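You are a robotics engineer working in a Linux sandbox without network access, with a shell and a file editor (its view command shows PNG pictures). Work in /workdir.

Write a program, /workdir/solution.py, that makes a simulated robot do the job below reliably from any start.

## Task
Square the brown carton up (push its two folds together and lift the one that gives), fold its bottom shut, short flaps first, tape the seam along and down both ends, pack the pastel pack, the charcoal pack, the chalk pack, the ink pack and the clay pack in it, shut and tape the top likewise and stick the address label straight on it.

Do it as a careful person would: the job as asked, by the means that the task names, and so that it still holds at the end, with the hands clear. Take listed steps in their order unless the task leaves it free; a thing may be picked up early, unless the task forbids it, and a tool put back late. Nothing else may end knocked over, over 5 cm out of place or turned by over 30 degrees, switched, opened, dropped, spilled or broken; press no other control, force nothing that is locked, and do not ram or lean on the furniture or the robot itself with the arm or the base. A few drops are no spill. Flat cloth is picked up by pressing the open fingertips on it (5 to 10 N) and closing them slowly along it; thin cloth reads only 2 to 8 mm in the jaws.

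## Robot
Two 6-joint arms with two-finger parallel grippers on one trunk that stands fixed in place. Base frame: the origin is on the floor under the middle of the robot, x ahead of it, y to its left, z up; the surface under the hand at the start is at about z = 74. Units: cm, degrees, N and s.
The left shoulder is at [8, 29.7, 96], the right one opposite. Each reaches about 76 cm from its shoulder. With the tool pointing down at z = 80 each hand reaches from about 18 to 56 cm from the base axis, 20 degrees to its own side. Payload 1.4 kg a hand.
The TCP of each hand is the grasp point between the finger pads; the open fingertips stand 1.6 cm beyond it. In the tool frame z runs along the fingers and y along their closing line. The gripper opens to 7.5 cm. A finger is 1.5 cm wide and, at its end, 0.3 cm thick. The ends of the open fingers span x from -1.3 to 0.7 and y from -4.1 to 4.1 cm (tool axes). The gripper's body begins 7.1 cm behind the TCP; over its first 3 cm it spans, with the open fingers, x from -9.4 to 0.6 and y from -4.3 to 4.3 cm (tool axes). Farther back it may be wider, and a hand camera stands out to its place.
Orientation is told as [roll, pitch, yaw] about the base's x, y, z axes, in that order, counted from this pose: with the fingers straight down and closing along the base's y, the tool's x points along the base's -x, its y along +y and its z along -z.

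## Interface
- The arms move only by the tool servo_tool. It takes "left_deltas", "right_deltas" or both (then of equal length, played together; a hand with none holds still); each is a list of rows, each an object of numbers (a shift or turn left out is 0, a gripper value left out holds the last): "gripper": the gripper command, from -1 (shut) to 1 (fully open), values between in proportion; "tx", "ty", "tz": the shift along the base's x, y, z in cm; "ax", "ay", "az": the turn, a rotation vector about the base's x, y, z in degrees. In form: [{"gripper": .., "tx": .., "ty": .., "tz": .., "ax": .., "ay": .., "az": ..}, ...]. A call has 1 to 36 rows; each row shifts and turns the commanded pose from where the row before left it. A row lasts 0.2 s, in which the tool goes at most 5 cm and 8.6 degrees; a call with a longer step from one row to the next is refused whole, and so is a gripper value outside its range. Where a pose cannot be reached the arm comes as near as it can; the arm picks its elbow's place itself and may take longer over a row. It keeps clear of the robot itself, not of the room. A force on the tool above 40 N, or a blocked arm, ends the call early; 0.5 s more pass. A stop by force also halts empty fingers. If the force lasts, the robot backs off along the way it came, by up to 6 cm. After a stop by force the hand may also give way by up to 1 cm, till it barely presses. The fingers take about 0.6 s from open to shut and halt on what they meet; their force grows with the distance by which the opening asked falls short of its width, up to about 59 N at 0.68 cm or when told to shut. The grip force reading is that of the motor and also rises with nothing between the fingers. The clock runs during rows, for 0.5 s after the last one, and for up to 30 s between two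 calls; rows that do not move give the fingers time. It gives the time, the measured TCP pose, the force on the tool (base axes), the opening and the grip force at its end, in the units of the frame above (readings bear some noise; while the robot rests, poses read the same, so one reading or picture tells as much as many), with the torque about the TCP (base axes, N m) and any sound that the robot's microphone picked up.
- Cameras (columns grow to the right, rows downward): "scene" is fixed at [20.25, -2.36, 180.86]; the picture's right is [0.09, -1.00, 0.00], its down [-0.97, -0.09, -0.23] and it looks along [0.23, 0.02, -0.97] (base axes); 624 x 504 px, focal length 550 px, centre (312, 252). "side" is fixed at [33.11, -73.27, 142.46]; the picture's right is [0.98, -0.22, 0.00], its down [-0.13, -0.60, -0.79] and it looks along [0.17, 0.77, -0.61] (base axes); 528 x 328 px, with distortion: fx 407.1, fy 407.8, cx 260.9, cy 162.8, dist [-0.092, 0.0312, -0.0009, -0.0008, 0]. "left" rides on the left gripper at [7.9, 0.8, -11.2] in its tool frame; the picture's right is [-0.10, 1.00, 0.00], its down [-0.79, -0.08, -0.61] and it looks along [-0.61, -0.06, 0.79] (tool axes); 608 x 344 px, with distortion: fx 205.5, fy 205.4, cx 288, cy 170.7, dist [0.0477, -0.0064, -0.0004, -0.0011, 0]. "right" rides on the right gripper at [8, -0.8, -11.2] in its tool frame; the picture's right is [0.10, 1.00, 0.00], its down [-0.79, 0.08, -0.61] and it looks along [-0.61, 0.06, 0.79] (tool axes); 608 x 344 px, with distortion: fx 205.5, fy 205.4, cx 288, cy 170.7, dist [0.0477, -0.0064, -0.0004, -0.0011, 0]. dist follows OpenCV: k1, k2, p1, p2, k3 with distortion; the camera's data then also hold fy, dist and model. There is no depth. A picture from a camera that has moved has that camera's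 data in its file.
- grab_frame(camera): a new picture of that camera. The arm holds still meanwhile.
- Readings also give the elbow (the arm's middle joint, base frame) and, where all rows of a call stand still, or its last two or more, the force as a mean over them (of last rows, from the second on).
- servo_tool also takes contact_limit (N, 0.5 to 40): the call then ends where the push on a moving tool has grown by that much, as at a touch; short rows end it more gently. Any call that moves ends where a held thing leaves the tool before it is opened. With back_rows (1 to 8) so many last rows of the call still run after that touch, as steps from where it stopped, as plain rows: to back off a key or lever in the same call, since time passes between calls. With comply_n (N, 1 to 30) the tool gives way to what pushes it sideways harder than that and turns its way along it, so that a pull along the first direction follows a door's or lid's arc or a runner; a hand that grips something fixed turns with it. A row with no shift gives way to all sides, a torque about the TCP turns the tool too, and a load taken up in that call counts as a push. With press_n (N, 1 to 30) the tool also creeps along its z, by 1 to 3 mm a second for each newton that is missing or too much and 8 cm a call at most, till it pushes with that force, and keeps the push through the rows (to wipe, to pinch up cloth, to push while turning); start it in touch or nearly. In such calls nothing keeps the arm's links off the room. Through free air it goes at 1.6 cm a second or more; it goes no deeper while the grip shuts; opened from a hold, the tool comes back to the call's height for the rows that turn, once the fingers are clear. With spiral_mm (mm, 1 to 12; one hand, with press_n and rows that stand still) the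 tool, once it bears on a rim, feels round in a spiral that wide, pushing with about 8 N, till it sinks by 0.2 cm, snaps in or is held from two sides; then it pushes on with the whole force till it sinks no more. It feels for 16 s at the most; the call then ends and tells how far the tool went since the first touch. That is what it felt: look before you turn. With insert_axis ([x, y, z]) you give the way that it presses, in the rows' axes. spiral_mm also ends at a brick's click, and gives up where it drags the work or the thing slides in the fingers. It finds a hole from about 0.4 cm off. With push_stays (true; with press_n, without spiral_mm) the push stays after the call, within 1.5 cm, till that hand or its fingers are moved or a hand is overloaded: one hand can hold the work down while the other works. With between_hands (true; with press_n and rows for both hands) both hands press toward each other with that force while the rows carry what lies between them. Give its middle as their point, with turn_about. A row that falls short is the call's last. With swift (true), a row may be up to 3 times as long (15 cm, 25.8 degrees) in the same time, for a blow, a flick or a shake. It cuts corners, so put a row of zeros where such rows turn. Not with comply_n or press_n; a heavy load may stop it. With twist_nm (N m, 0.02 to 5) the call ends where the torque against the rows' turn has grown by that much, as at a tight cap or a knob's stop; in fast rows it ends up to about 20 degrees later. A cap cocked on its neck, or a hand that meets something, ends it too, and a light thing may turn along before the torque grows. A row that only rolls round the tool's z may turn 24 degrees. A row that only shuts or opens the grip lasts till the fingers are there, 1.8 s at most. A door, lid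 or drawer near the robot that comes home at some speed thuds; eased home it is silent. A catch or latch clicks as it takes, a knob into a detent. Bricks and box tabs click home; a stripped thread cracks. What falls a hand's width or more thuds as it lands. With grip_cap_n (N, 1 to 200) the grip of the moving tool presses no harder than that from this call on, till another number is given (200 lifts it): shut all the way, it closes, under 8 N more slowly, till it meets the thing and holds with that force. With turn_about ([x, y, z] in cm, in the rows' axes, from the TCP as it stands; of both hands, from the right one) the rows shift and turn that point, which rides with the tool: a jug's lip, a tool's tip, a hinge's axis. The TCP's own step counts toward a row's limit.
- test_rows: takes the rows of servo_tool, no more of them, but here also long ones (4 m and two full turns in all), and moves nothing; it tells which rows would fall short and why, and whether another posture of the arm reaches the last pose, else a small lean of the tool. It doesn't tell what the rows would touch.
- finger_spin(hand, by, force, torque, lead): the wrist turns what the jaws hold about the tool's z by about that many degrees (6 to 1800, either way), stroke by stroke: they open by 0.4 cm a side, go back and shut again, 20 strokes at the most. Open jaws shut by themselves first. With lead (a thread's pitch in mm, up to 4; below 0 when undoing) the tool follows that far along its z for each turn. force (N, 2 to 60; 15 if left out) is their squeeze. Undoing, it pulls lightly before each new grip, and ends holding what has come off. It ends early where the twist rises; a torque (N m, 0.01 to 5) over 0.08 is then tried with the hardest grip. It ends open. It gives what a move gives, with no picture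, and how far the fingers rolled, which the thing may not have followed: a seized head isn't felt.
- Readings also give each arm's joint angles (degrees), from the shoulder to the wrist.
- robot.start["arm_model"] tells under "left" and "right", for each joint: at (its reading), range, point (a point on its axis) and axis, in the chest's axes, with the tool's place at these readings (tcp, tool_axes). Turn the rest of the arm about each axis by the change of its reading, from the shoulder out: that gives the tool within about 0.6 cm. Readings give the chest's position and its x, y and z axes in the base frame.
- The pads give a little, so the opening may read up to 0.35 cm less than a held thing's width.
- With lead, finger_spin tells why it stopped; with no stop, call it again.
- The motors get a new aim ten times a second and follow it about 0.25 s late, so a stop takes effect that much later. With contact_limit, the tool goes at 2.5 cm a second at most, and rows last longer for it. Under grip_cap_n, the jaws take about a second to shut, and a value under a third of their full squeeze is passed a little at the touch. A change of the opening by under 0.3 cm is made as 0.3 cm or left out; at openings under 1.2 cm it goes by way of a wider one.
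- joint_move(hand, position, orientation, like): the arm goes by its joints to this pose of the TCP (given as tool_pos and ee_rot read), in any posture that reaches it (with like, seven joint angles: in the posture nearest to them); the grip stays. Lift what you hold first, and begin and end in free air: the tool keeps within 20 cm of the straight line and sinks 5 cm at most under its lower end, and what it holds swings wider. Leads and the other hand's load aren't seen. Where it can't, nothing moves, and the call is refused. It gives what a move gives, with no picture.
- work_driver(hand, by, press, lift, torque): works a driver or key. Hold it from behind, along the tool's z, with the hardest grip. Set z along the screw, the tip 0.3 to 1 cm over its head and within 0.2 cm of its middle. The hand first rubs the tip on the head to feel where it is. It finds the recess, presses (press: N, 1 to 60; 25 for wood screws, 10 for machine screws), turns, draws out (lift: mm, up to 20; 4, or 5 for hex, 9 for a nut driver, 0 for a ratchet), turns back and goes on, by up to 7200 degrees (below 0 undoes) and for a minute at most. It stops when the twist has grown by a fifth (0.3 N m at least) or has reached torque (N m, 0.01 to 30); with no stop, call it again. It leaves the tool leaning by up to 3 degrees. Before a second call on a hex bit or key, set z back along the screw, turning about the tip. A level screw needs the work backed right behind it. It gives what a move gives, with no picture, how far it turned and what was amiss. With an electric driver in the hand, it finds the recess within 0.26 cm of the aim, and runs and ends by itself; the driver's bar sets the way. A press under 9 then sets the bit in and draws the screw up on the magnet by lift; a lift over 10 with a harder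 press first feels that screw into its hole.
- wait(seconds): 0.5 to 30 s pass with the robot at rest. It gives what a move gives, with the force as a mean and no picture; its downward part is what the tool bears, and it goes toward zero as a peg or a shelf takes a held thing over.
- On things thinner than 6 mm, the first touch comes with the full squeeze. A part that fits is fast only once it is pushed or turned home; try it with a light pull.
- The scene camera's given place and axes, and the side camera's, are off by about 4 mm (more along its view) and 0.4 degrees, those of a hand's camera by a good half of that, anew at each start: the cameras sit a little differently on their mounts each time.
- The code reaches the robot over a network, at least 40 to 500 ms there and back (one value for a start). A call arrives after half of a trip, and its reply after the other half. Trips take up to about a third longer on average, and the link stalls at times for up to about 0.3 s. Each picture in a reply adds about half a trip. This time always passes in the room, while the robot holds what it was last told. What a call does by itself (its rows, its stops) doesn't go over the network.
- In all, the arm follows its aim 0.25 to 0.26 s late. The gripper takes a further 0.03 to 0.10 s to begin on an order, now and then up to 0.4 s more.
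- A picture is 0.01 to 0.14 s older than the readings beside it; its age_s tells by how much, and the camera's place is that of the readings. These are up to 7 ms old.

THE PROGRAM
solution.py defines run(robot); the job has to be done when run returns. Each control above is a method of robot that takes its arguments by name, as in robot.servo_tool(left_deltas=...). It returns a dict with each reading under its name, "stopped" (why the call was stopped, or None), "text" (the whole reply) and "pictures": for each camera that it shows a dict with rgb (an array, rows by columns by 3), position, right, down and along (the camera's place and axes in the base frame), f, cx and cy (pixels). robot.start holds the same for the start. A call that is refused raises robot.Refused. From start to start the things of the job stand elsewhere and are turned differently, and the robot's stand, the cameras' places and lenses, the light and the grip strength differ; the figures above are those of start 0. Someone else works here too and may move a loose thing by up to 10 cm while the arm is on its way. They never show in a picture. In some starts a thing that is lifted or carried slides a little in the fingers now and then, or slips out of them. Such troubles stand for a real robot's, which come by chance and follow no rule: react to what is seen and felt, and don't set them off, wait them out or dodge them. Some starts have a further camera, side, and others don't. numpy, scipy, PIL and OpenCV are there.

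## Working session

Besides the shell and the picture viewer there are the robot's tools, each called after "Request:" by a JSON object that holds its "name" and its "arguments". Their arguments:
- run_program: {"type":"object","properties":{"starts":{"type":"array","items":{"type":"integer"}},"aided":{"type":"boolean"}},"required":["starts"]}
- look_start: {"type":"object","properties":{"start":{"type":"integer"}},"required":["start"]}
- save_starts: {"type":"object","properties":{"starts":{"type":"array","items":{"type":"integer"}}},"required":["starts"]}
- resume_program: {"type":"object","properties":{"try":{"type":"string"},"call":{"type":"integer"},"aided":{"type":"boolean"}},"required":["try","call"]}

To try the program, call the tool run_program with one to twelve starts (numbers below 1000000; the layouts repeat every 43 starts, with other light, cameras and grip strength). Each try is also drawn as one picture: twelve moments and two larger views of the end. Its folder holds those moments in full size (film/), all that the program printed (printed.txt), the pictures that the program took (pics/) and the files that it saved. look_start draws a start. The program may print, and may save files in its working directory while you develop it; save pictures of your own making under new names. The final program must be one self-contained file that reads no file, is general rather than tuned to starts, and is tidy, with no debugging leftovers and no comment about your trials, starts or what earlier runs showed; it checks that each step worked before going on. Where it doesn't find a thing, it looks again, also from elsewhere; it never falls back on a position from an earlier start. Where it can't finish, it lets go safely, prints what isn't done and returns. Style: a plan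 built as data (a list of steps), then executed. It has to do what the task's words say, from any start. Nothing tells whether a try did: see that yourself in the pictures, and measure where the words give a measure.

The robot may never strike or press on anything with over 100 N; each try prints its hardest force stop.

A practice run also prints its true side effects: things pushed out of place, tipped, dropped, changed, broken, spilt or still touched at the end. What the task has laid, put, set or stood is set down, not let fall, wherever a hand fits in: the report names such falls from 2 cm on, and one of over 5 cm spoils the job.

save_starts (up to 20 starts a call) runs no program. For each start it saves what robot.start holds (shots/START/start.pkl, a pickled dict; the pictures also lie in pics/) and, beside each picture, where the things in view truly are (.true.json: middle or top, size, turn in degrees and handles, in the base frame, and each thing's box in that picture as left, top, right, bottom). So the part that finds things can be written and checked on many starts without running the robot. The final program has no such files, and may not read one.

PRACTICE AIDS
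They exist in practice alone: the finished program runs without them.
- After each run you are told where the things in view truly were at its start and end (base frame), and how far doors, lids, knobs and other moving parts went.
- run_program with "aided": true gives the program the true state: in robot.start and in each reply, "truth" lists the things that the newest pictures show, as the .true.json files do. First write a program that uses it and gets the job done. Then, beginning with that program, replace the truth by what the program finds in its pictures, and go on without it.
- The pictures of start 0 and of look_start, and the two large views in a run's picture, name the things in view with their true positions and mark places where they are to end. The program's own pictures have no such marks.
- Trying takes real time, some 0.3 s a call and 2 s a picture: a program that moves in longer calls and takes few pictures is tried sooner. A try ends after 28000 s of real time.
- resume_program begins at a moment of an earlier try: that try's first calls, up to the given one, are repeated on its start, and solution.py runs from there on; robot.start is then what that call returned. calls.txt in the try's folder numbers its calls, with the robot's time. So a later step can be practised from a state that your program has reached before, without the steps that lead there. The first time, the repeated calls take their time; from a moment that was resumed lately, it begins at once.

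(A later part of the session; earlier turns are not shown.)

```bash
cd /workdir; cat dev/dv.py | head -150; cat dev/S.sh dev/L.sh
```

```text
"""dev layer: loads the parts into one namespace, adds logging, truth and checkpoints"""
import glob, pickle, os, sys, time
for _f in sorted(glob.glob('/workdir/parts/p*.py')): exec(compile(open(_f).read(),_f,'exec'),globals())
np.set_printoptions(precision=2,suppress=True,linewidth=220)
V=vec
class DRig(Job):
    def __init__(s,robot,n=0):
        Job.__init__(s,robot); s.n=n; s.truth={}; s.k=0; s.heed(robot.start); s.log=[]; s.tag=''
    def __getstate__(s): return {k:v for k,v in s.__dict__.items() if k!='robot'}
    def heed(s,r):
        for t in r.get('truth') or []: s.truth[t['name']]=t
        if r.get('pictures'):
            s.last={t['name']:t for t in r.get('truth') or []}; s.aided=bool(s.truth)
            if 'scene' in r['pictures'] and s.last:
                c,yaw,_,_=true_carton(s,s.last)
                if c is not None and yaw==yaw: s.true_box=V(*c[:2],yaw)
    def call(s,control,**kw):
        s.n+=1; r=Rig.call(s,control,**kw); s.heed(r)
        for l in r.get('text','').split('\n'):
            if any(w in l.lower() for w in ('sound','heard','micro')): print('   SOUND [%d]'%s.n,l[:200])
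        if control=='servo_tool' and 'out of reach' in r['text']: print('   !! [%d]'%s.n,[l[:200] for l in r['text'].split('\n') if 'out of reach' in l])
        elif r.get('stopped') and 'contact_limit' not in kw:
            print('   !! [%d]'%s.n,r['stopped'][:110])
            for h in SIDE: s.show(h)
        return r
    def route(s,h,goal,width):
        w=Rig.route(s,h,goal,width); q=np.array([np.interp(np.linspace(0,3,31),range(4),j) for j in w.T]).T; c=s.clearance(h,q,width)
        if c[3:-3].min()<2: print('   route',h,'[%d] clearance'%s.n,c[::3].round(1))
        return w
    def show(s,h,tag=''):
        p,R=s.pose(h); q,m=inverse(h,*s.aim[h])
        print(f"[{s.n}] {tag} {h[0]} t{s.reading['clock']} p{p.round(1)} e{(p-s.aim[h][0]).round(1)} r{turn_between(s.aim[h][1],R).round(0)} m{m:.0f} F{s.force(h)} w{s.width(h)}")
    def pic(s,cam,name=''):
        r=s.call('grab_frame',camera=cam); P=r['pictures'][cam]; s.k+=1; name=f'p{s.k:03d}_{name}_{cam}'
        cv2.imwrite(name+'.png',P['rgb'][:,:,::-1])
        pickle.dump(dict(P=P,r={k:v for k,v in s.reading.items() if k not in('pictures','arm_model')},truth=r.get('truth'),aim=dict(s.aim),errors=s.errors,places=dict(s.places),n=s.n),open(name+'.pkl','wb'))
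        return P
    def picture(s,camera): return s.pic(camera,s.tag)
    def save(s,name,extra=None):
        pickle.dump((s,extra),open(f'ck_{name}.pkl','wb')); print('CHECKPOINT',name,'call',s.n,'t',s.reading['clock'])
    def box(s,tag='',cam='scene'):
        r=s.call('grab_frame',camera=cam); T={t['name']:t for t in r['truth']}
        W={k:V(*T[n]['centre']) for k,n in (('f','brown carton'),('b','brown carton back wall'),('l','brown carton left wall'),('r','brown carton right wall')) if n in T}
        ax=[T[n]['axis'] for n in T if n.endswith('wall')]
        fl=' '.join('%s%s%d'%(k[13],k.split()[3][0],round(t['now'])) for k,t in sorted(T.items()) if k.endswith('flap') and abs(t['now'])>1.5)
        c=(W['f']+W['b'])/2 if 'f' in W and 'b' in W else (W['l']+W['r'])/2 if 'l' in W and 'r' in W else None
        yaw=T['brown carton']['yaw']%180 if 'brown carton' in T else None
        if tag is not None: print(tag,'c',None if c is None else c.round(1),'yaw',yaw,'axis',ax[:1],'shear',s.truth['brown carton left wall']['now'],fl,'F',s.force('left').round(),s.force('right').round())
        return c,yaw
    def world(s):
        for k,t in s.truth.items():
            if k.endswith('pack') or k in('red tape gun','label feeder'):
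                s.solids[k.split()[-2] if 'gun' not in k else 'gun']=block(t['centre'],V(*t['size'])/2,turn(Z,t['yaw']))
def old(robot,path):
    sys.path.insert(0,'/workdir/dev'); o=pickle.load(open('/workdir/runs/'+path,'rb'))
    s=DRig.__new__(DRig); s.robot=type('R',(),{'start':o.r}); Rig.__init__(s,s.robot); s.robot=robot; s.aim=dict(o.cmd); s.n=o.n; s.truth=o.truth; s.k=0; return s
def resume(robot,path):
    s,extra=pickle.load(open('/workdir/runs/'+path,'rb')); s.robot=robot; s.k=0; s.__dict__.setdefault('sounds',''); s.__dict__.setdefault('adrift',set()); s.__dict__.setdefault('loosened',False); s.__dict__.setdefault('off_across',0); s.solids.pop('mount',0); s.solids.pop('mast',0); s.solids.update(BODY); return s,extra
import contextlib, traceback
@contextlib.contextmanager
def logged():
    with open('log.txt','w',buffering=1) as f, contextlib.redirect_stdout(f):
        try: yield
        except Exception: traceback.print_exc(file=f)
def true_place(g,k):
    t=g.truth.get({'label':'address label','gun':'red tape gun','flat':'brown carton'}.get(k,k+' pack'))
    if t is None: return None
    if k=='gun': return V(*t['handles'][0][:2],t['yaw'])
    if k=='flat': return V(*(V(*t['centre'])+7.5*V(cos(t['yaw']),sin(t['yaw']),0))[:2],t['yaw']+180)
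    return V(*t['centre'][:2],t['yaw']+90)
def err(g,k,p=None):
    t=true_place(g,k); p=g.places.get(k) if p is None else p
    return None if t is None or p is None else V(*(p-t)[:2],wrap(p[2]-t[2],180)).round(1)
def true_carton(g,T):
    W={k:V(*T[n]['centre']) for k,n in (('f','brown carton'),('b','brown carton back wall'),('l','brown carton left wall'),('r','brown carton right wall')) if n in T}
    c=(W['f']+W['b'])/2 if 'f' in W and 'b' in W else (W['l']+W['r'])/2 if 'l' in W and 'r' in W else None
    sh=g.truth.get('brown carton left wall',{}).get('now',90); yaw=T['brown carton']['yaw']%180 if 'brown carton' in T else np.nan
    fl=' '.join('%s%s%d'%(k[13],k.split()[3][0],round(t['now'])) for k,t in sorted(T.items()) if k.endswith('flap') and abs(t['now'])>2.5)
    return c,yaw,sh,fl
class Stop(BaseException): pass
def go(g,first=0,until=99,patience=99):
    g.until,g.patience,g.troubles=until,patience,0
    try: print("UNDONE",execute(g,first))
    except Stop: pass
def fmt(a): return '%.1f'%a if isinstance(a,(float,np.floating)) else str(a.round(1)) if isinstance(a,np.ndarray) else str([fmt(x) for x in a]).replace("'",'') if isinstance(a,(list,tuple)) else str(a)
def dbg(g,*a):
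    if not isinstance(g,DRig): return
    if a[0]=='step': g.tag='s%02d'%a[1]; print('=====',a[1],PLAN[a[1]][0]); return
    if a[0]=='done':
        g.save('%02d'%a[1])
        if a[1]>=getattr(g,'until',99): raise Stop()
        return
    if a[0]=='trouble':
        t=traceback.extract_tb(sys.exc_info()[2]); print('TROUBLE [%d]'%g.n,type(sys.exc_info()[1]).__name__,' > '.join('%s:%d'%(f.name,f.lineno) for f in t[1:])); g.troubles=getattr(g,'troubles',0)+1
        if g.troubles>getattr(g,'patience',99): print(sys.exc_info()[1]); raise Stop()
        return
    key=a[-1] if isinstance(a[-1],str) and a[-1] in('truth','roller','pack','label','gun','slide') and len(a)>1 else None; s=' '.join(fmt(x) for x in (a[:-1] if key else a)); x=''
    try:
        if a[0] in('seek','seek near') and a[2] is not None:
            if a[1] in('carton','tube'):
                c,yaw,sh,fl=true_carton(g,g.last)
                if c is not None: x='err %s shear %d %s'%(fmt(V(*(a[2][:2]-c[:2]),wrap(a[2][2]-yaw,180))),sh,fl)
            elif a[1] in('label','gun','flat',*PACKS): x='err %s'%err(g,a[1],a[2])
        if key and g.aided:
            g.call('grab_frame',camera='right' if key in('roller','gun') else 'scene'); T=g.last
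            if key=='truth': c,yaw,sh,fl=true_carton(g,T); x='| c %s yaw %.0f shear %.0f %s'%(fmt(c),yaw,sh,fl)
            if key=='roller' and 'red tape gun' in T:
                p=g.true_box; t,B=axes(p); G=T['red tape gun']; H=V(*G['handles'][0])-V(*p[:2],g.crease+LID); d=V(*G['centre'])-V(*G['handles'][0])
                z=complex(d@t,d[2]); z=z/abs(z)*np.sqrt(max(9.51**2-(d@B)**2,1))*np.exp(1j*np.radians(18.9))*23.76/9.51
                x='| true '+fmt(V(H@t+z.real,H[2]+z.imag,H@B+2.5*d@B,np.degrees(np.angle(-z))-8.47))
            if key=='gun':
                G=T['red tape gun']; P=compose(g.pose('right'),undo(g.grasp)); H=(V(*G['handles'][0])-P[0])@P[1]; C=(V(*G['centre'])-P[0])@P[1]; x='| handle %s centre-handle %s'%(fmt(H),fmt(C-H))
            if key=='slide':
                g.call('grab_frame',camera='left'); t=g.truth[a[1]+' pack']; x='| %s yaw %d tilt %d'%(fmt(V(*t['centre'])),t['yaw']+90,t['tilt'])
            if key in('pack','label'):
                if key=='pack': g.call('grab_frame',camera='left')
                t=g.truth[a[1]+' pack' if key=='pack' else 'address label']; p=g.true_box; A,B=axes(p); d=V(*t['centre'])-V(*p[:2],0)
                x='| s %.1f b %.1f z %s yaw %d tilt %d'%(d@A,d@B,t['foot_top_z'],wrap(t['yaw']+90-p[2],180),t['tilt'])
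        if key=='roller': x+=' F '+fmt(g.force('right'))
    except Exception as e: x='?'+repr(e)
    print('[%d t%d]'%(g.n,g.reading['clock']),s,x)
del run
def run_plan(g,first=0,last=99):
    """dev executor: no retries, a checkpoint after each step"""
    for i,(words,step,*args) in list(enumerate(PLAN))[first:last+1]:
        g.tag='s%02d'%i; print('=====',i,words); step(g,*args); g.save('%02d'%i)
def auto(robot,run,ck):
    return resume(robot,'%s_%s/ck_%02d.pkl'%(run,os.path.basename(os.getcwd()).split('_')[1],ck))[0]
# usage: dev/S.sh RUN : troubles of a batch
for d in /workdir/runs/$1_start*; do echo "--- $(basename $d)"; grep -E "^=====|TROUBLE|Could|STRAY|!!|UNDONE|Error" $d/log.txt | awk '/^=====/{h=$2;next}{print "s" h,$0}' | cut -c1-${W:-170}; done
L () 
{ 
    awk -v a=$2 -v b=$3 '{if(match($0,/\[[0-9]+/)){n=substr($0,RSTART+1,RLENGTH-1)+0}} n>=a&&n<=b' /workdir/runs/$1/log.txt | cut -c1-${W:-170}
}
```

```bash
cd /workdir; cat dev/rol4.py; python3 dev/rol4.py 138; python3 dev/rol4.py 137;  python3 dev/rol4.py 136
```

```text
import re,sys,glob,numpy as np
for f in sorted(sum([glob.glob('/workdir/runs/%s*/log.txt'%r) for r in sys.argv[1:]],[])):
    blocks=re.split(r'=====',open(f).read())
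    for b in blocks:
        if ' sight ' not in b: continue
        S=[float(x) for x in re.findall(r'sight (-?[\d.]+)',b)]; R=[]
        for m in re.finditer(r'roller \[([^\]]*)\] \[([^\]]*)\].*?true \[([^\]]*)\]',b):
            a,r,t=(np.array(m[i].split(),float) for i in (1,2,3)); R.append((a[0],a[2],r[1],r[2],t[2],len(a)))
        R=np.array(R)
        wall=R[(R[:,1]>72)&(R[:,5]==5)]; lid=R[(R[:,1]<=69)&(R[:,1]>45)&(R[:,2]>0.5)&(R[:,5]==5)]; lid2=R[(R[:,1]==38)&(R[:,2]>0.5)]; w2=R[(R[:,1]==38)&(R[:,5]==4)]
        print(f[14:26],b.split()[0],'sights',S,'| true-read wall %.1f lid %.1f lid2 %.1f w2 %.1f'%tuple((x[:,4]-x[:,3]).mean() if len(x) else np.nan for x in(wall,lid,lid2,w2)),'| true',' '.join('%.1f..%.1f'%(x[:,4].min(),x[:,4].max()) for x in(wall,lid,lid2,w2) if len(x)))
138_start62/ 12 sights [-0.2, -0.4, -1.1, -1.2] | true-read wall -0.9 lid -0.7 lid2 -0.8 w2 -0.5 | true -0.3..0.3 -0.6..-0.0 -0.7..-0.1 -1.2..0.2
138_start62/ 24 sights [-1.8] | true-read wall -2.7 lid nan lid2 nan w2 nan | true -0.9..0.9
138_start62/ 24 sights [-0.7, -1.1, -0.9, -0.9] | true-read wall -0.9 lid -0.9 lid2 -0.9 w2 -0.7 | true -0.1..0.6 -0.3..0.3 -0.6..-0.1 -0.5..0.1
138_start63/ 12 sights [-2.2, -1.9, -1.6, -2.0] | true-read wall -1.9 lid -1.6 lid2 -1.5 w2 -0.9 | true -0.3..0.6 0.5..0.9 0.1..0.4 0.3..1.3
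138_start63/ 24 sights [-1.7, -0.7, -0.7, -1.4] | true-read wall -0.1 lid -0.0 lid2 -0.3 w2 0.1 | true 1.7..2.3 1.0..1.9 0.5..0.8 1.1..1.4
138_start63/ 24 sights [-2.0, -0.9, -1.0, -0.9] | true-read wall -0.3 lid -0.3 lid2 -0.8 w2 -0.4 | true 1.5..2.2 0.7..1.9 -0.3..0.2 0.1..0.4
138_start65/ 12 sights [-0.6, -1.3, -1.3, -1.0] | true-read wall -1.4 lid -1.0 lid2 -1.1 w2 -0.6 | true -0.8..-0.6 -0.4..0.2 -0.7..-0.3 -1.1..0.2
138_start65/ 24 sights [-0.5, -1.3, -1.4, -1.2] | true-read wall -0.9 lid -0.9 lid2 -1.1 w2 -0.6 | true -0.3..0.4 -0.3..0.1 -0.8..-0.1 -0.3..0.2
138_start66/ 12 sights [-1.7, -2.0, -2.1, -1.9] | true-read wall -1.1 lid -1.4 lid2 -2.2 w2 -1.8 | true 0.7..1.5 -0.6..0.9 -1.4..0.0 -1.4..-1.4
138_start66/ 12 sights [-1.2, -1.5, -2.0, -1.8] | true-read wall -1.9 lid -1.8 lid2 -1.7 w2 -1.0 | true -0.7..-0.1 -1.0..-0.1 -0.6..-0.1 -1.3..0.1
138_start67/ 12 sights [-0.8, -2.2, -2.2, -1.8] | true-read wall -2.0 lid -1.9 lid2 -1.8 w2 -1.4 | true -0.9..-0.8 -1.0..-0.3 -0.6..-0.1 -0.8..-0.1
138_start68/ 12 sights [-1.1, -1.2, -1.3, -1.2] | true-read wall -1.6 lid -1.1 lid2 -0.7 w2 -0.1 | true -0.7..-0.2 0.0..0.4 -0.2..0.7 -0.0..0.9
138_start68/ 24 sights [0.1, 0.3, 0.1, 0.3] | true-read wall 0.9 lid 0.9 lid2 0.3 w2 nan | true 0.9..1.9 0.1..1.3 -0.4..0.3
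138_start68/ 24 sights [-1.2, -1.1, -1.5, -1.4] | true-read wall -8.9 lid -6.2 lid2 -2.9 w2 -2.5 | true -10.2..-5.1 -6.0..-2.9 -2.5..-1.6 -3.8..-0.8
138_start70/ 12 sights [-1.6, -1.7, -1.6, -1.7] | true-read wall -1.6 lid -1.5 lid2 -1.5 w2 -1.3 | true -0.1..0.4 -0.4..0.3 -0.6..0.4 -1.7..0.2
138_start72/ 12 sights [-0.8, -1.2, -1.1, -1.1] | true-read wall -1.6 lid -1.3 lid2 -1.1 w2 -0.4 | true -0.6..-0.2 -0.5..0.0 -0.6..-0.1 -1.3..0.2
138_start72/ 24 sights [-0.3, -1.2, -1.1, -1.1] | true-read wall -1.3 lid -1.0 lid2 -0.9 w2 -0.2 | true -0.8..-0.4 -0.5..0.1 -0.4..-0.1 -0.4..0.7
138_start74/ 12 sights [-2.3, -1.9, -2.3, -1.7] | true-read wall -2.0 lid -1.7 lid2 -1.4 w2 -1.1 | true -0.1..0.2 0.2..0.8 -0.2..0.2 -0.6..0.8
138_start74/ 24 sights [-2.4, -1.7, -1.1, -1.6] | true-read wall -1.0 lid -1.1 lid2 -1.7 w2 -1.3 | true 1.1..1.7 0.1..1.5 -0.6..-0.2 -0.1..0.1
138_start75/ 12 sights [-0.8, -0.8, -0.4, -0.3] | true-read wall 0.2 lid -0.0 lid2 -0.0 w2 0.5 | true 0.6..2.8 -0.0..0.8 -0.3..-0.0 -0.1..0.4
138_start75/ 24 sights [-0.8, -0.2, -0.4, -0.2] | true-read wall -0.1 lid -0.1 lid2 0.2 w2 0.5 | true 0.5..2.8 -0.1..0.8 -0.1..0.6 0.5..1.0
138_start76/ 12 sights [-1.5, -1.5, -1.4, -1.4] | true-read wall -2.6 lid -2.4 lid2 -1.9 w2 -1.4 | true -1.4..1.0 -1.8..-0.7 -1.1..-0.8 -2.1..-0.6
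138_start76/ 24 sights [-1.5, -1.4, -1.5, -1.4] | true-read wall -1.2 lid -1.2 lid2 -1.3 w2 -1.0 | true 0.2..2.0 -0.5..0.2 -0.6..-0.1 0.0..0.2
137_start3/l 12 sights [0.6, 0.7, -0.0, 0.8] | true-read wall 0.3 lid 0.6 lid2 0.7 w2 1.3 | true 0.2..0.5 -0.2..0.6 -0.4..0.1 -0.1..0.4
137_start3/l 24 sights [0.0, 0.4, -0.3, 0.5] | true-read wall 0.1 lid 0.2 lid2 0.4 w2 0.9 | true 0.1..2.2 -0.2..0.8 -0.1..-0.0 0.3..0.5
137_start37/ 12 sights [-1.6, -1.9, -1.7, -1.7] | true-read wall -1.2 lid -1.1 lid2 -1.5 w2 -1.4 | true 0.3..0.7 0.0..0.7 -0.5..0.6 -1.6..-0.1
137_start44/ 12 sights [0.4, 0.2, 0.1, 0.2] | true-read wall -0.1 lid 0.4 lid2 0.7 w2 1.5 | true -0.5..0.0 0.1..0.6 -0.1..0.8 -0.4..0.7
137_start44/ 24 sights [-0.3, -0.3, -0.2, -0.2] | true-read wall -0.2 lid 0.0 lid2 -0.0 w2 0.6 | true 0.2..0.9 -0.4..0.5 -0.7..-0.2 0.5..0.6
137_start47/ 12 sights [0.2, -0.4, 0.2, 0.2] | true-read wall 0.6 lid 0.6 lid2 0.3 w2 0.7 | true 0.6..1.2 0.1..0.7 -0.4..0.1 -0.2..0.1
137_start47/ 24 sights [0.2, -0.4, 0.2, 0.3] | true-read wall 0.0 lid 0.5 lid2 0.4 w2 0.9 | true -0.7..1.0 0.3..0.8 -0.2..0.2 -0.5..0.8
137_start49/ 12 sights [-1.1, -1.1, -1.0, -0.7] | true-read wall -2.6 lid -1.8 lid2 -0.8 w2 -0.2 | true -1.5..-0.9 -1.3..-0.2 -0.5..0.1 -0.8..0.8
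137_start51/ 12 sights [-2.9, -2.1, -2.3, -2.4] | true-read wall -2.3 lid -1.8 lid2 -1.5 w2 -1.1 | true -0.1..1.3 0.5..1.1 0.2..0.7 -0.5..1.2
137_start51/ 24 sights [-3.1, -1.7, -2.4, -3.0] | true-read wall -1.2 lid -1.4 lid2 -1.8 w2 -1.6 | true 1.4..2.6 0.3..1.8 0.1..0.5 0.5..0.8
137_start54/ 12 sights [-0.8, -0.7, -0.5, -0.9] | true-read wall -0.9 lid -0.4 lid2 -0.3 w2 0.0 | true -0.7..0.3 0.1..0.6 -0.3..0.3 -0.9..0.9
137_start54/ 24 sights [-0.5, -0.1, -0.1, -0.0] | true-read wall 0.7 lid 0.4 lid2 -0.2 w2 -0.0 | true 1.4..2.7 0.0..1.2 -0.6..-0.2 -1.5..0.2
137_start56/ 12 sights [-1.9, -1.9, -1.9, -1.7] | true-read wall -2.7 lid -2.2 lid2 -1.7 w2 -0.9 | true -0.9..-0.4 -0.9..-0.2 -0.7..-0.0 -0.5..0.3
137_start56/ 24 sights [-2.2, -2.0, -1.9, -2.0] | true-read wall -2.0 lid -2.0 lid2 -2.0 w2 -1.4 | true 0.1..0.6 -0.4..0.2 -0.7..-0.3 0.1..0.3
137_start58/ 12 sights [-1.8, -2.1, -1.9, -1.7] | true-read wall -1.5 lid -1.5 lid2 -1.5 w2 -1.0 | true 0.2..1.2 -0.2..0.4 -0.3..0.1 -1.0..0.5
137_start58/ 24 sights [-1.7, -1.8, -1.7, -1.5] | true-read wall -1.6 lid -1.6 lid2 -1.5 w2 -1.0 | true 0.0..1.9 -0.8..0.2 -0.6..-0.2 -0.1..0.7
137_start60/ 12 sights [-1.2, -0.9, -1.0, -1.0] | true-read wall -1.5 lid -1.0 lid2 -0.7 w2 -0.2 | true -0.6..0.1 0.1..0.6 -0.7..0.8 -0.7..-0.7
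137_start60/ 12 sights [-0.9, -0.4, -0.7, -0.6] | true-read wall -1.4 lid -0.8 lid2 -0.5 w2 0.4 | true -0.6..-0.2 -0.1..0.5 -0.4..0.0 -0.8..0.6
137_start60/ 24 sights [-0.7, -0.5, -0.5, -0.5] | true-read wall -0.2 lid -0.2 lid2 -0.6 w2 0.1 | true 1.0..1.4 0.1..1.1 -0.4..-0.1 0.2..0.6
137_start61/ 12 sights [-0.7, -0.3, -0.5, -0.9] | true-read wall 0.9 lid 0.2 lid2 -1.2 w2 -1.0 | true 1.8..2.0 -0.7..1.4 -1.3..-0.7 -1.7..-0.7
137_start61/ 24 sights [-0.5, -0.2, -0.1, -0.3] | true-read wall -0.1 lid 0.1 lid2 -0.3 w2 0.1 | true 0.2..0.7 -0.2..1.0 -0.5..-0.2 0.0..0.3
136_start3/l 12 sights [-0.0, 0.3, -0.9, -0.1] | true-read wall -0.5 lid -0.1 lid2 -0.1 w2 0.6 | true 0.4..0.8 0.1..1.0 -0.2..0.3 0.3..0.8
136_start30/ 12 sights [-0.3, -0.3, -0.3, -0.1] | true-read wall 0.0 lid 0.3 lid2 0.3 w2 0.6 | true 0.8..1.8 0.7..1.6 0.2..0.6 -0.5..1.2
136_start30/ 24 sights [-0.9, -0.9, -1.0, -0.7] | true-read wall -0.4 lid -0.3 lid2 -0.5 w2 -0.2 | true 1.2..1.8 0.5..1.5 -0.0..0.5 0.9..1.2
136_start37/ 12 sights [-1.6, -1.9, -1.7, -1.7] | true-read wall -1.4 lid -1.3 lid2 -1.5 w2 -1.3 | true 1.3..1.6 0.2..1.6 0.0..0.4 -0.2..0.8
136_start43/ 12 sights [-1.5, -1.9, -1.9, -1.5] | true-read wall -1.7 lid -1.5 lid2 -1.4 w2 -0.9 | true 0.6..1.7 0.3..1.1 -0.1..0.4 -1.1..1.0
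136_start43/ 24 sights [-1.7, -1.9, -2.1, -1.8] | true-read wall -2.0 lid -1.8 lid2 -1.7 w2 -1.3 | true 0.6..1.2 0.2..1.0 -0.2..0.5 0.3..0.6
136_start48/ 12 sights [-0.0, 0.0, 0.0, 0.1] | true-read wall 0.1 lid 0.5 lid2 0.4 w2 0.7 | true 0.5..1.5 0.7..1.5 -0.1..0.5 -0.4..1.1
136_start48/ 24 sights [-0.3, -0.3, -0.6, -0.1] | true-read wall 0.3 lid 0.4 lid2 0.2 w2 0.3 | true 1.5..2.1 0.8..1.7 0.1..0.7 0.8..1.1
136_start52/ 12 sights [-0.1, -0.0, 0.2, 0.1] | true-read wall -1.0 lid -0.2 lid2 0.3 w2 1.0 | true -0.4..0.7 0.5..1.0 0.1..0.8 0.3..0.7
136_start55/ 12 sights [-0.9, -0.7, -0.7, -0.9] | true-read wall -1.5 lid -0.8 lid2 -0.6 w2 0.2 | true -0.2..0.7 0.4..1.0 -0.2..0.2 0.5..1.1
136_start55/ 24 sights [-0.4, -0.9, -0.6, -0.2] | true-read wall 0.1 lid 0.2 lid2 -0.0 w2 0.5 | true 1.5..2.0 1.0..1.8 0.4..0.6 1.0..1.2
136_start57/ 12 sights [-3.6, -2.2, -1.7, -1.2] | true-read wall -2.7 lid -2.2 lid2 -2.0 w2 -1.4 | true -0.1..3.3 -1.0..0.9 -1.8..-1.2 -2.7..-0.6
136_start57/ 24 sights [-3.1, -2.1, -2.5, -2.5] | true-read wall -2.0 lid -1.9 lid2 -2.0 w2 -1.5 | true 2.3..2.5 0.7..2.1 0.1..0.8 0.9..1.2
136_start57/ 24 sights [-2.8, -2.0, -1.6, -1.1] | true-read wall -1.6 lid -1.4 lid2 -1.8 w2 -1.3 | true 1.0..4.1 -0.6..1.0 -1.7..-0.8 -0.9..-0.6
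136_start60/ 12 sights [-1.3, -1.3, -1.3, -1.2] | true-read wall -1.2 lid -1.1 lid2 -0.9 w2 -0.1 | true 1.2..1.6 0.0..1.3 0.1..0.9 -1.4..1.2
136_start7/l 12 sights [-0.3, -0.2, 0.1, -0.0] | true-read wall 0.6 lid 0.7 lid2 1.0 w2 1.3 | true 0.4..3.9 -0.2..0.7 -0.5..0.3 -1.5..-0.1
136_start78/ 12 sights [-0.9, -0.8, -1.3, -1.4] | true-read wall -3.1 lid -2.3 lid2 -1.7 w2 -1.1 | true -1.2..-1.1 -1.6..-0.6 -1.0..-0.4 -1.9..0.1
136_start78/ 24 sights [-0.4, -0.1, -0.9, -1.0] | true-read wall -1.0 lid -0.8 lid2 -0.9 w2 -0.3 | true 0.3..0.6 -0.4..0.7 -0.5..-0.3 0.2..0.6
```

```bash
cd /workdir; cat parts/p6*; grep -h STRAYED runs/13[678]*/log.txt | cut -c1-120
```

```text
# ---------------------------------------------------------------- the flaps

FACE = vec(0.4, 0, 1.6)


def other(hand):
    return "right" if hand == "left" else "left"


def short_grip(job, depth):
    """The left hand's pose on the upright short flap at its end."""
    along, across = axes(job.places["carton"])
    rotation = frame(sin(28) * across - cos(28) * Z, -across)
    point = at_height(job.places["carton"], job.crease + 3) + HALF_LONG * along + 0.5 * across
    return backed(placing(TIP, point, rotation), (4.5 - depth) / cos(28))


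def long_grip(job, depth):
    """The right hand's pose on the upright near long flap."""
    along, across = axes(job.places["carton"])
    lean = 44 - 1.3 * depth
    point = at_height(job.places["carton"], job.crease + 7.85 - depth) + (0.6 * depth - 9.7) * along - HALF_SHORT * across
    return placing(TIP, point, frame(sin(lean) * along - cos(lean) * Z, -along))


def hold_flap(job, hand, grip):
    """Holds the carton still by an upright flap."""
    if hand in job.anchors:
        return
    for _ in range(3):
        job.travel(hand, grip(job, -2), width=5, hold=1)
        if job.anchors or not job.moved("carton"):
            break
    job.line(hand, shifted(grip(job, 4.5), job.aim[hand][0] - job.pose(hand)[0]), speed=2, hold=1)
    job.settle(hand, grip(job, 4.5)[0], 0.3, 1)
    job.grip(hand, 0, grip_cap_n=200)
    dbg(job, "hold", hand, job.width(hand), "truth")
    if not 0.1 < job.width(hand) < 1:
        raise Failed("the fingers missed the flap")
    job.anchors.add(hand)


def leave_flap(job, hand, grip):
    if hand in job.anchors:
        job.grip(hand, 5)
        job.line(hand, grip(job, -2))
        job.anchors.remove(hand)


def at_long_wall(job, hand):
    """The tool's axes and the spot of it that touches. The left hand leans in along the far wall, the right one against the near wall."""
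    along, across = axes(job.places["carton"])
    if hand == "left":
        return turn(along, -5) @ frame(-sin(53) * along - cos(53) * Z, along), FACE
    return leaning(heading(across), 36, 85), TIP


class Bender:
    """Pushes a flap over with shut fingertips. It feels where they are, and adapts its push so that they do not slide."""

    # How far to bend, the first force, the angle by which the flap may run ahead, the fingertips' last distance from the
    # crease, and how far the wall gives way unfelt for each newton.
    WAYS = {"left": (153, 6, 6, 5.8, 0), "right": (153, 6, 6, 5.8, 0), "far": (87, 8.3, 3, 4.7, 0.06), "near": (87, 8.3, 3, 5.2, 0.06)}

    def __init__(self, job, name):
        self.job, self.name, self.short, self.hand = job, name, name in SIDE, {"far": "left", "near": "right"}.get(name, name)
        self.until, self.force, self.lead, self.last_radius, self.give = self.WAYS[name]
        self.along, self.across = axes(job.places["carton"])
        self.end = SIDE[self.hand] * self.along
        self.out, self.edge = (self.end, self.across) if self.short else (SIDE[self.hand] * self.across, self.end)
        self.hinge = at_height(job.places["carton"], job.crease)
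        self.hinge += HALF_LONG * self.out if self.short else HALF_SHORT * self.out + 0.8 * self.end + 0.35 * Z
        self.angle, self.farther, self.aside, self.drift = job.flaps[name], 0, 0, 0 * Z

    def flap(self, angle):
        return cos(angle) * Z - sin(angle) * self.out

    def crease(self, angle, force):
        return self.hinge + self.drift - self.give * force * cos(angle) * self.out

    def radius(self, angle):
        return np.interp(angle, (25, 70), (5.8 if self.short else 5.6, self.last_radius))

    def contact(self, angle):
        """The tool's axes, and the spot of it that touches."""
        if not self.short:
            return at_long_wall(self.job, self.hand)
        lean, spin = np.interp(angle, (0, 60, 80, 100, 130, 160), (28, 34, 38, 40, 28, 12)), np.interp(angle, (15, 60), (0, 90))
        rotation = turn(self.along, -10) @ frame(-sin(lean) * self.end - cos(lean) * Z, sin(spin) * self.end - cos(spin) * self.across)
        return rotation, vec(0.4 * sin(spin), 0, 1.6)

    def aim(self, angle, force=0, off=0, held_as=None):
        rotation, spot = self.contact(angle if held_as is None else held_as)
        point = self.crease(angle, force) + self.aside * self.edge
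        point += (self.radius(angle) + self.farther) * self.flap(angle) - (0.3 + off) * self.flap(angle + 90)
        return bearing(self.hand, spot, point, rotation, force * self.flap(angle + 90))

    def way(self):
        return self.hand, [self.aim(0, off=2.7)] + [self.aim(angle) for angle in range(0, self.until, 20)]

    def feel(self, goal, force):
        """The flap's angle, and how far the fingertips are from the crease and from their place along it."""
        arm = self.job.spot(self.hand, self.contact(goal)[1]) + 0.3 * self.flap(goal + 90) - self.crease(goal, force)
        return goal + wrap(np.degrees(np.arctan2(-arm @ self.out, arm[2])) - goal), np.hypot(arm @ self.out, arm[2]), arm @ self.edge

    def bend(self, backing, drift):
        """Bends the flap step by step, and tells whether it got there.

        The other hand takes the push: backing gives its aim for a level force, and drift how far the carton has given way.
        """
        job, hand, force, angles = self.job, self.hand, self.force, [0] * 4
        approach = [self.aim(angle, off=2.7) for angle in np.linspace(0, self.angle, int(self.angle / 20) + 2)]
        job.travel(hand, approach[0], width=0)
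        job.line(hand, *approach[1:], speed=2)
        job.settle(hand, approach[-1][0], 0.3, 1)
        lag = (job.aim[hand][0] - approach[-1][0]) * self.short
        self.farther, self.aside = lag @ self.flap(self.angle), lag @ self.edge
        steps = [(self.angle, 0), (self.angle + 15, 0.6 * force), (self.angle + 23, force)]
        for _ in range(24):
            job.follow({hand: [self.aim(*step) for step in steps], other(hand): [backing(push * cos(angle)) for angle, push in steps]},
                       speed=1.2, spin=5)
            self.drift, goal = drift(), steps[-1][0]
            self.angle, reach, off = self.feel(goal, force)
            dbg(job, self.name, round(goal), round(self.angle), reach, off, force, self.farther, self.drift @ self.out, *["truth"] * (not self.short))
            if not 2.8 < reach < 7.7 or not self.short and self.angle > 102:
                job.flaps[self.name] = max(job.flaps[self.name], 0.62 * goal)
                break
            job.flaps[self.name] = max(job.flaps[self.name], 0.62 * self.angle - 3)
            angles.append(self.angle)
            if self.angle > self.until or (118 if self.short else 72) < self.angle < angles[-5] + 3:
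                return True
            force = np.clip(force + 0.12 * (goal + self.lead - self.angle), 3, 13)
            self.farther = np.clip(self.farther * (1 if self.short else 0.6) + 0.45 * (self.radius(self.angle) - reach), -1.2, 1.4 if self.short else 0.6)
            self.aside = np.clip(self.aside - 0.5 * off, -1.5, 1.5) * self.short
            steps = [(min(self.angle + 10, self.until + 7), force)]
        return False

    def finish(self, bent):
        """Holds the bent flap till its crease has set, and lets it spring back."""
        job = self.job
        if not bent:
            here = job.pose(self.hand)
            job.line(self.hand, here, shifted(here, 4 * Z), shifted(here, self.out + 9 * Z), speed=2)
            raise Failed(f"the fingers slid off the {self.name} flap")
        job.wait(3 if self.short else 5)
        dbg(job, "bent", vec(*self.feel(self.angle, 0)), "truth")
        self.farther = self.aside = 0
        steps = [(at, off) for at, off in ((130, 0), (100, 0), (75, 1), (55, 2.5)) if at < self.angle] + [(30, 5)]
        job.line(self.hand, *[self.aim(at, off=off, held_as=self.angle) for at, off in steps], speed=2)
        job.note("carton", job.places["carton"])


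def keep_in_reach(job, name):
    """Looks at the carton, and steers it back if it stands so that the hands cannot hold it and fold a short flap."""
    job.find("carton")
    ways = [("left", [short_grip(job, -2)]), ("right", [long_grip(job, -2)]), Bender(job, name).way()]
    if any(min(job.room(hand, poses, 0, ("carton", *PACKS))) < 0 for hand, poses in ways):
        steer(job, 96, 0.8)


def fold_short(job, name):
    """Bends a short flap far in, so that it springs back to level. The other hand holds an upright flap."""
    anchor = other(name)
    if not job.anchors:
        keep_in_reach(job, name)
    hold_flap(job, anchor, long_grip if anchor == "right" else short_grip)
    leave_flap(job, name, short_grip if name == "left" else long_grip)
    bender, rest, origin = Bender(job, name), job.aim[anchor], job.pose(anchor)[0]
    bent = bender.bend(lambda push: pushing(anchor, rest, 0 * Z, 0.6 * push * bender.out), lambda: (job.pose(anchor)[0] - origin) * (1, 1, 0))
    job.line(anchor, rest)
    bender.finish(bent)


def behind_wall(job, hand, force=0, off=0, up=0):
    """The aim with which shut fingers back a long wall at its crease: the left hand's the far one, the right hand's the near one."""
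    along, across = axes(job.places["carton"])
    (rotation, spot), (s, thick) = at_long_wall(job, hand), ((-0.5, 1.2) if hand == "left" else (1, 0.3))
    point = at_height(job.places["carton"], job.crease - 2 + up) + s * along + (HALF_SHORT + thick + off) * SIDE[hand] * across
    return bearing(hand, spot, point, rotation, -force * (SIDE[hand] * across + 0.25 * Z))


def fold_long(job, name):
    """Folds a long flap while the other hand backs the opposite wall."""
    hand = "right" if name == "far" else "left"
    leave_flap(job, "right", long_grip)
    steer(job, TAPING_YAW, 1.2 if name == "far" else 1.8)
    for _ in range(3):
        job.travel(hand, behind_wall(job, hand, 0, 2.5, 3), width=0, hold=1)
        if not job.moved("carton"):
            break
    job.line(hand, behind_wall(job, hand, 0, 2), hold=1, speed=1.5)
    job.settle(hand, behind_wall(job, hand, 0, 2)[0], 0.3, 1)
    job.line(hand, behind_wall(job, hand), speed=0.7)
    bender, wall = Bender(job, name), behind_wall(job, hand)[0]
    bent = bender.bend(lambda push: behind_wall(job, hand, 0.8 * push), lambda: (job.pose(hand)[0] - wall) @ bender.out * bender.out)
    job.line(hand, behind_wall(job, hand), behind_wall(job, hand, 0, 3), behind_wall(job, hand, 0, 3, 5))
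    bender.finish(bent)


# ---------------------------------------------------------------- moving the carton between two fingertips

PIVOT_Z = 82.6


class Clamp:
    """Holds the carton with shut fingertips on the middles of its end walls, or of its sides.

    Fingers that lean by 42 degrees or less get a hold on the card; flatter ones reach farther, but slide.
    """

    def __init__(self, job, z, lean, roll, force, swing=10, sideways=False):
        self.job, self.z, self.lean, self.roll, self.force, self.swing, self.sideways = job, z, lean, roll, force, swing, sideways

    def axis(self, place, limit=(0, 180)):
        return axes((0, 0, np.clip(place[2] - 90 * self.sideways, *limit)))[0]

    def pose(self, hand, place, off=0, up=0):
        side, half = SIDE[hand], HALF_SHORT if self.sideways else HALF_LONG
        facing = self.axis(place, vec(69, 111) + 11 * side)
        rotation = turn(facing, -self.swing) @ leaning(heading(-side * facing), self.lean, -self.roll * side)
        return placing(TIP, at_height(place, self.z + up) + (half + 0.5 + off) * side * self.axis(place), rotation)

    def reaches(self, *places):
        rooms = [self.job.room(hand, [self.pose(hand, place, off) for place in places for off in (0, 2.5)], 0, ("carton", *PACKS)) for hand in SIDE]
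        return all(joints > 0 and gap > -0.5 for joints, gap in rooms)

    def carry(self, places, up=0, share=1, speed=1, spin=4, hold=1, **options):
        self.job.follow({hand: [pushing(hand, self.pose(hand, place, 0, up), TIP, 0.45 * Z * (up > 1) - share * self.force * side * self.axis(place))
                                for place in places] for hand, side in SIDE.items()}, speed, spin, hold=hold, **options)

    def take(self):
        job = self.job
        for _ in range(3):
            for hand in SIDE:
                job.travel(hand, self.pose(hand, job.places["carton"], 2.5), width=0, hold=1)
            if not job.moved("carton"):
                break
        place = job.places["carton"][:3]
        for hand in SIDE:
            job.settle(hand, self.pose(hand, place, 2.5)[0], 0.25, 1)
        for share in (0, 1):
            self.carry([place], share=share, hold=share)
        return place

    def leave(self, place):
        self.job.follow({hand: [self.pose(hand, place, off, up) for off, up in ((0, 0), (2.5, 0), (3, 3))] for hand in SIDE}, speed=1.5)
        self.job.note("carton", place)


def choose_clamp(job, place, goal):
    """A hold that brings the carton to a goal, or else as far towards it as can be, and that place."""
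    z, lean, force = job.crease - 2.5, np.interp(job.work[0], (41, 43.5), (50, 56)), 5.5 if job.crease == BOTTOM_UP else 8
    way = vec(*goal[:2], max(goal[2], 112) if place[2] > 120 else goal[2]) - place
    outward = vec(*-3 * axes(place)[0][:2], np.clip(way[2], -10, 10))
    for to in place + np.array([way, way + (2, -0.5, 0), 0.6 * way, 0.3 * way, outward]):
        for swing in (10, 25, 40, -10):
            for fits, clamp in ((max(place[2], to[2]) < 120, Clamp(job, z, 42, 70, force, swing)),
                                (min(place[2], to[2]) > 120 and to[2] > place[2] - 12, Clamp(job, z, 42, 70, force, swing, True)),
                                (True, Clamp(job, z, lean, 10, force, swing))):
                if fits and clamp.reaches(place, to):
                    return clamp, to
    raise Failed("the carton is out of reach")


def astray(place, goal):
    """How far a place is from a goal, in shares of what does no harm."""
    return max(norm((place - goal)[:2]) / 2.5, abs(place[2] - goal[2]) / 5)


def steer(job, yaw, slack=1):
    """Slides and turns the carton to the work place, unless it is near enough. The fingers lead it by as much as it trails."""
    goal = vec(*job.work, yaw)
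    for passes in range(7):
        place = job.find("carton")[:3]
        if astray(place, goal) < slack + 0.15 * passes:
            return
        if passes == 6:
            raise Failed("the carton would not follow the fingers")
        clamp, to = choose_clamp(job, place, goal)
        aim, ahead = clamp.take(), to
        for _ in range(4):
            clamp.carry(np.linspace(aim, ahead, int(astray(aim, ahead) / 3) + 2)[1:], speed=1.2, hold=2)
            job.note("carton", ahead)
            job.seek(job.view(), "carton")
            before, place, aim = place, job.places["carton"][:3], ahead
            ahead = to + np.clip(aim + 0.8 * (to - place) - to, (-2.5, -2.5, -16), (2.5, 2.5, 16))
            dbg(job, "steer", clamp.lean, clamp.sideways, clamp.swing, to, aim, place)
            if not 0.5 < astray(place, to) < astray(before, to) + 0.3 or clamp.lean > 45 or not clamp.reaches(ahead):
                break
        clamp.leave((aim + place) / 2)


def turn_over(job):
    """Lifts the carton by its ends, below its middle, so that its shut end swings down."""
    steer(job, 90, 1.8)
    x, clamp = max(min(job.work[0], 40), job.front + 9), Clamp(job, PIVOT_Z, 42, 70, 7, 20)
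    goal = vec(x - 1, max(job.work[1], 1.5 * (x - 40)), 90)
    clamp.carry(np.linspace(clamp.take(), goal, 4)[1:], hold=0)
    for clamp.swing, hold in ((20, 1), (-20, 3), (0, 1)):
        clamp.carry([goal], 7.4, spin=5, hold=hold)
    dbg(job, "hung", "truth")
    clamp.carry([goal], 2.5, hold=0)
    clamp.carry([goal], 0, speed=0.3, may_stop=True)
    clamp.leave(goal)
    if tape_leg(job, "left")[:, 0].min() > LEG_CONTRAST:
        raise Failed("the carton did not swing over")
    job.crease, job.flaps = UPRIGHT, dict.fromkeys(FLAPS, 0)
    job.find("carton")
[484 t927] STRAYED left [ 0.6 -0.2  3. ] [-0.5 -1.  -0. ] 
[896 t1284] STRAYED left [ 2.9 -0.7  3.1] [-3.5 -6.8  1.7] 
[897 t1291] STRAYED left [-2.1  0.2 -2.2] [ 2.4  4.7 -1.8] 
[605 t832] STRAYED left [-0.9  0.  -2.3] [ 1.   2.2 -0.3] 
[607 t838] STRAYED left [1.9 1.1 3.1] [ 0.1 -4.  -4. ] 
[629 t876] STRAYED left [ 0.4 -1.1  4.9] [-4.1 -2.8  1.1] 
[640 t890] STRAYED left [-1.  -0.1 -2.3] [0.9 1.9 0.1] 
[642 t895] STRAYED left [2.  0.2 4. ] [-1.3 -6.3 -5.2] 
[675 t946] STRAYED left [-0.9  0.  -2.5] [1.1 2.  0. ] 
[677 t952] STRAYED left [ 1.8 -0.3  3.3] [-2.8 -3.7 -4.1] 
[419 t590] STRAYED left [-0.7 -0.  -2.5] [-0.3  2.1 -0.2] 
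[851 t1156] STRAYED left [ 2.6 -1.1  3.1] [-3.4 -6.6  1.7] 
[852 t1161] STRAYED left [-2.8  0.3 -2.7] [ 3.   6.2 -3.1] 
[288 t555] STRAYED left [ 3.7 -3.6  4.4] [ -9.5 -10.3  -0.1] 
[581 t766] STRAYED left [0.9 1.5 5.7] [-2.6 -3.3  2.5] 
[582 t770] STRAYED left [ 5.6 -2.5  5.3] [ -7.1 -12.3  -0.1] 
[292 t446] STRAYED left [ 3.2 -4.2  5.3] [-10.9  -9.5  -0.7] 
```

```bash
cd /workdir; grep -l "t555\] STRAYED\|t446\] STRAYED\|t927\] STRAYED\|t1284\] STRAYED\|t1156\] STRAYED" runs/13[678]*/log.txt; grep -B6 -A8 -h "t555\] STRAYED\|t446\] STRAYED\|t1284\] STRAYED\|t1156\] STRAYED" runs/13[678]*/log.txt | cut -c1-170
```

```text
runs/136_start3/log.txt
runs/136_start30/log.txt
runs/136_start78/log.txt
runs/137_start7/log.txt
runs/138_start71/log.txt
[888 t1266] steer 42 True 10 [ 45.4  -2.6 150.4] [ 45.4  -2.7 146.7] [ 45.4  -2.4 154.6] 
[890 t1268] seek carton [ 45.5  -2.5 154.3  90.3] err [0.4 0.5 0.3] shear 89 bb90 bt90 fb90 ft90 lb90 lt93 rt94
[890 t1268] steer 42 True 10 [ 45.4  -2.6 150.4] [ 45.4  -2.8 143.3] [ 45.5  -2.5 154.3] 
[892 t1270] seek carton [ 45.6  -2.6 154.4  91. ] err [0.5 0.5 0.4] shear 89 bb90 bt90 fb90 ft90 lb90 lt93 rt94
[892 t1270] steer 42 True 10 [ 45.4  -2.6 150.4] [ 45.4  -2.8 140.2] [ 45.6  -2.6 154.4] 
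[894 t1273] seek carton [ 45.5  -2.6 154.5  90.9] err [0.4 0.4 0.5] shear 89 bb90 bt90 fb90 ft90 lt93 rt94
[896 t1284] STRAYED left [ 2.9 -0.7  3.1] [-3.5 -6.8  1.7] 
[897 t1291] STRAYED left [-2.1  0.2 -2.2] [ 2.4  4.7 -1.8] 
[902 t1306] seek carton [ 45.6  -2.6 154.5  90. ] err [0.4 0.5 0.5] shear 89 bt90 ft90 lb90 lt93 rt94
[907 t1315] seek carton [ 40.5  -0.4 116.1  90.1] err [0.3 0.6 0.1] shear 89 bt90 ft90 lb90 lt92 rt94
[907 t1315] steer 50.0 False 10 [ 40.5   0.  112. ] [ 40.5   0.  112. ] [ 40.5  -0.4 116.1] 
[909 t1318] seek carton [ 40.5  -0.4 116.7  91.3] err [0.2 0.6 0.7] shear 89 bt90 fb90 ft90 lb90 lt92 rt94
[912 t1326] seek carton [ 40.5  -0.4 116.5  91.5] err [0.2 0.5 0.5] shear 89 bt90 ft90 lb90 lt92 rt94
[918 t1335] seek carton [40.4 -0.2 80.  90.1] err [0.3 0.6 1. ] shear 89 bt90 ft90 lb90 lt92 rt94
[918 t1335] steer 42 False 10 [40.5  0.  80. ] [40.5  0.  80. ] [40.4 -0.2 80. ] 
--
[842 t1134] roller [ 7.5  8.  45. ] [8.  5.5 1.2] 2.2 None | true [12.6  4.9  1.2 45.8] F [-0.4  0.3 -6.1]
[843 t1134] gun off | c [43.4 -1.2 79.2] yaw 160 shear 90 bb90 bt91 ft90 lb90 lt94 rt95
[849 t1148] seek carton [ 44.6  -1.4 160.1  90. ] err [ 1.2 -0.1  0.1] shear 89 bb90 bt91 ft90 lt94 rt95
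CHECKPOINT 24 call 849 t 1148.7
===== 25 check the top's tape
[850 t1148] seek carton [ 44.6  -1.4 160.1  90. ] err [ 1.2 -0.1  0.1] shear 89 bb90 bt91 ft90 lt94 rt95
[851 t1156] STRAYED left [ 2.6 -1.1  3.1] [-3.4 -6.6  1.7] 
[852 t1161] STRAYED left [-2.8  0.3 -2.7] [ 3.   6.2 -3.1] 
   route left [852] clearance [-0.5  1.8  4.8  4.6  4.5  4.3  4.2  4.2  4.6  2.7  1.4]
   route right [853] clearance [ 1.9  4.3  4.2  4.   3.6  3.4  3.3  3.4  3.   1.1 -0.7]
[855 t1173] seek carton [ 44.4  -1.8 160.9  90. ] err [ 1.1 -0.2 -1.1] shear 89 bb90 bt91 ft90 lb90 lt94 rt95
[861 t1182] seek carton [ 40.7   0.2 111.5  90. ] err [ 1.  -0.1  0.5] shear 89 bb90 bt91 ft90 lb90 lt94 rt94
[861 t1182] steer 50.0 False 10 [ 40.5   0.  112. ] [ 40.5   0.  112. ] [ 40.7   0.2 111.5] 
[863 t1184] seek carton [ 40.7   0.2 111.7  90.1] err [ 1.  -0.1  0.7] shear 89 bb90 bt91 ft90 lb90 lt94 rt94
[867 t1193] seek carton [ 40.7   0.2 111.4  90. ] err [ 1.  -0.1  0.4] shear 89 bb90 bt91 ft90 lb90 lt94 rt94
--
   SOUND [284] heard: thud
   !! [284] stopped in row 24 (right hand): the held thing left the tool; the commanded pose is now the measured one
[284]  l t547.3 p[32.2  4.2 93.4] e[ 3.4 -3.7  6.7] r[-12. -11.   0.] m52 F[-2.7  1.6  4.4] w4.95
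[284]  r t547.3 p[ 43.3 -16.4 122.8] e[10.7 25.1 38.3] r[-130.  -77.   87.] m28 F[ 0.4 -0.4 -1.4] w0.0
TROUBLE [284] Failed tape:260 > tape_up_first_end:193 > travel:345
Could not tape the bottom: the move was stopped: stopped in row 24 (right hand): the held thing left the tool; the commanded pose is now the measured one
[288 t555] STRAYED left [ 3.7 -3.6  4.4] [ -9.5 -10.3  -0.1] 
===== 12 tape the bottom
[293 t565] seek carton [ 42.3   0.6 156.7  89.4] err [-0.1  0.4 -1.3] shear 87 bb53 fb53 rb94
[294 t565] seek gun None 
[295 t565] seek gun None 
[296 t565] seek gun None 
[298 t572] seek gun None 
[300 t576] seek gun None 
[302 t580] seek gun None 
--
[287 t431] seek carton [ 41.3  -0.4 154.6  88.2] err [ 0.2  0.4 -0.4] shear 87 bb90 fb90 lb98 rb99
   !! [288] stopped in row 31 (right hand): the held thing left the tool; the commanded pose is now the measured one
[288]  l t440.1 p[32.9  3.2 93.5] e[ 3.2 -4.2  6.9] r[-12. -11.   0.] m50 F[-1.8  1.2  6.4] w5.0
[288]  r t440.1 p[ 48.7  -2.9 113.1] e[ 8.  41.3 28.2] r[ 91.  62. -87.] m26 F[ 0.5  0.1 -0.1] w0.0
TROUBLE [288] Failed tape:260 > tape_up_first_end:193 > travel:349
Could not tape the bottom: the move was stopped: stopped in row 31 (right hand): the held thing left the tool; the commanded pose is now the measured one
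[292 t446] STRAYED left [ 3.2 -4.2  5.3] [-10.9  -9.5  -0.7] 
===== 12 tape the bottom
[297 t456] seek carton [ 43.2  -1.7 154.6  87.3] err [ 0.   0.5 -0.4] shear 87 bb53 fb53 rb99
[298 t456] seek gun None 
[299 t456] seek gun None 
[300 t456] seek gun None 
[302 t461] seek gun None 
[304 t463] seek gun None 
[306 t466] seek gun None 
```

```bash
cd /workdir; ls runs/138_start71 | grep -v "^p[0-9]\|^ck_"; cat runs/138_start71/printed.txt | tail -5; sed -n 283,292p runs/138_start71/calls.txt | cut -c1-200; grep -h "held thing left" runs/1[23][0-9]*/log.txt | grep "!!" | wc -l; grep "held thing left" runs/1[0-3][0-9]*/log.txt | grep "Could" | cut -c1-150
```

```text
calls.txt
film
film.png
log.txt
pics
printed.txt
solution.py
283 430.8 s grab_frame
284 431.6 s servo_tool
285 431.7 s grab_frame
286 431.8 s grab_frame
287 432.1 s grab_frame
288 440.1 s servo_tool
289 441.9 s servo_tool
290 443.5 s servo_tool
291 445.0 s servo_tool
292 446.6 s servo_tool
9
runs/124_start30/log.txt:Could not square the carton up: the move was stopped: stopped in row 5 (left hand): the held thing left the tool; the command
runs/137_start54/log.txt:Could not pack the pastel pack: the move was stopped: stopped in row 1 (left hand): the held thing left the tool; the command
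runs/137_start54/log.txt:Could not tape the top: the move was stopped: stopped in row 7 (right hand): the held thing left the tool; the commanded pose
runs/137_start61/log.txt:Could not pack the chalk pack: the move was stopped: stopped in row 5 (left hand): the held thing left the tool; the commande
runs/137_start7/log.txt:Could not tape the bottom: the move was stopped: stopped in row 24 (right hand): the held thing left the tool; the commanded p
runs/138_start63/log.txt:Could not lay the gun ready: the move was stopped: stopped in row 7 (right hand): the held thing left the tool; the commanded
runs/138_start70/log.txt:Could not pack the chalk pack: the move was stopped: stopped in row 6 (left hand): the held thing left the tool; the commande
runs/138_start71/log.txt:Could not tape the bottom: the move was stopped: stopped in row 31 (right hand): the held thing left the tool; the commanded 
runs/138_start76/log.txt:Could not pack the ink pack: the move was stopped: stopped in row 7 (left hand): the held thing left the tool; the commanded 
```

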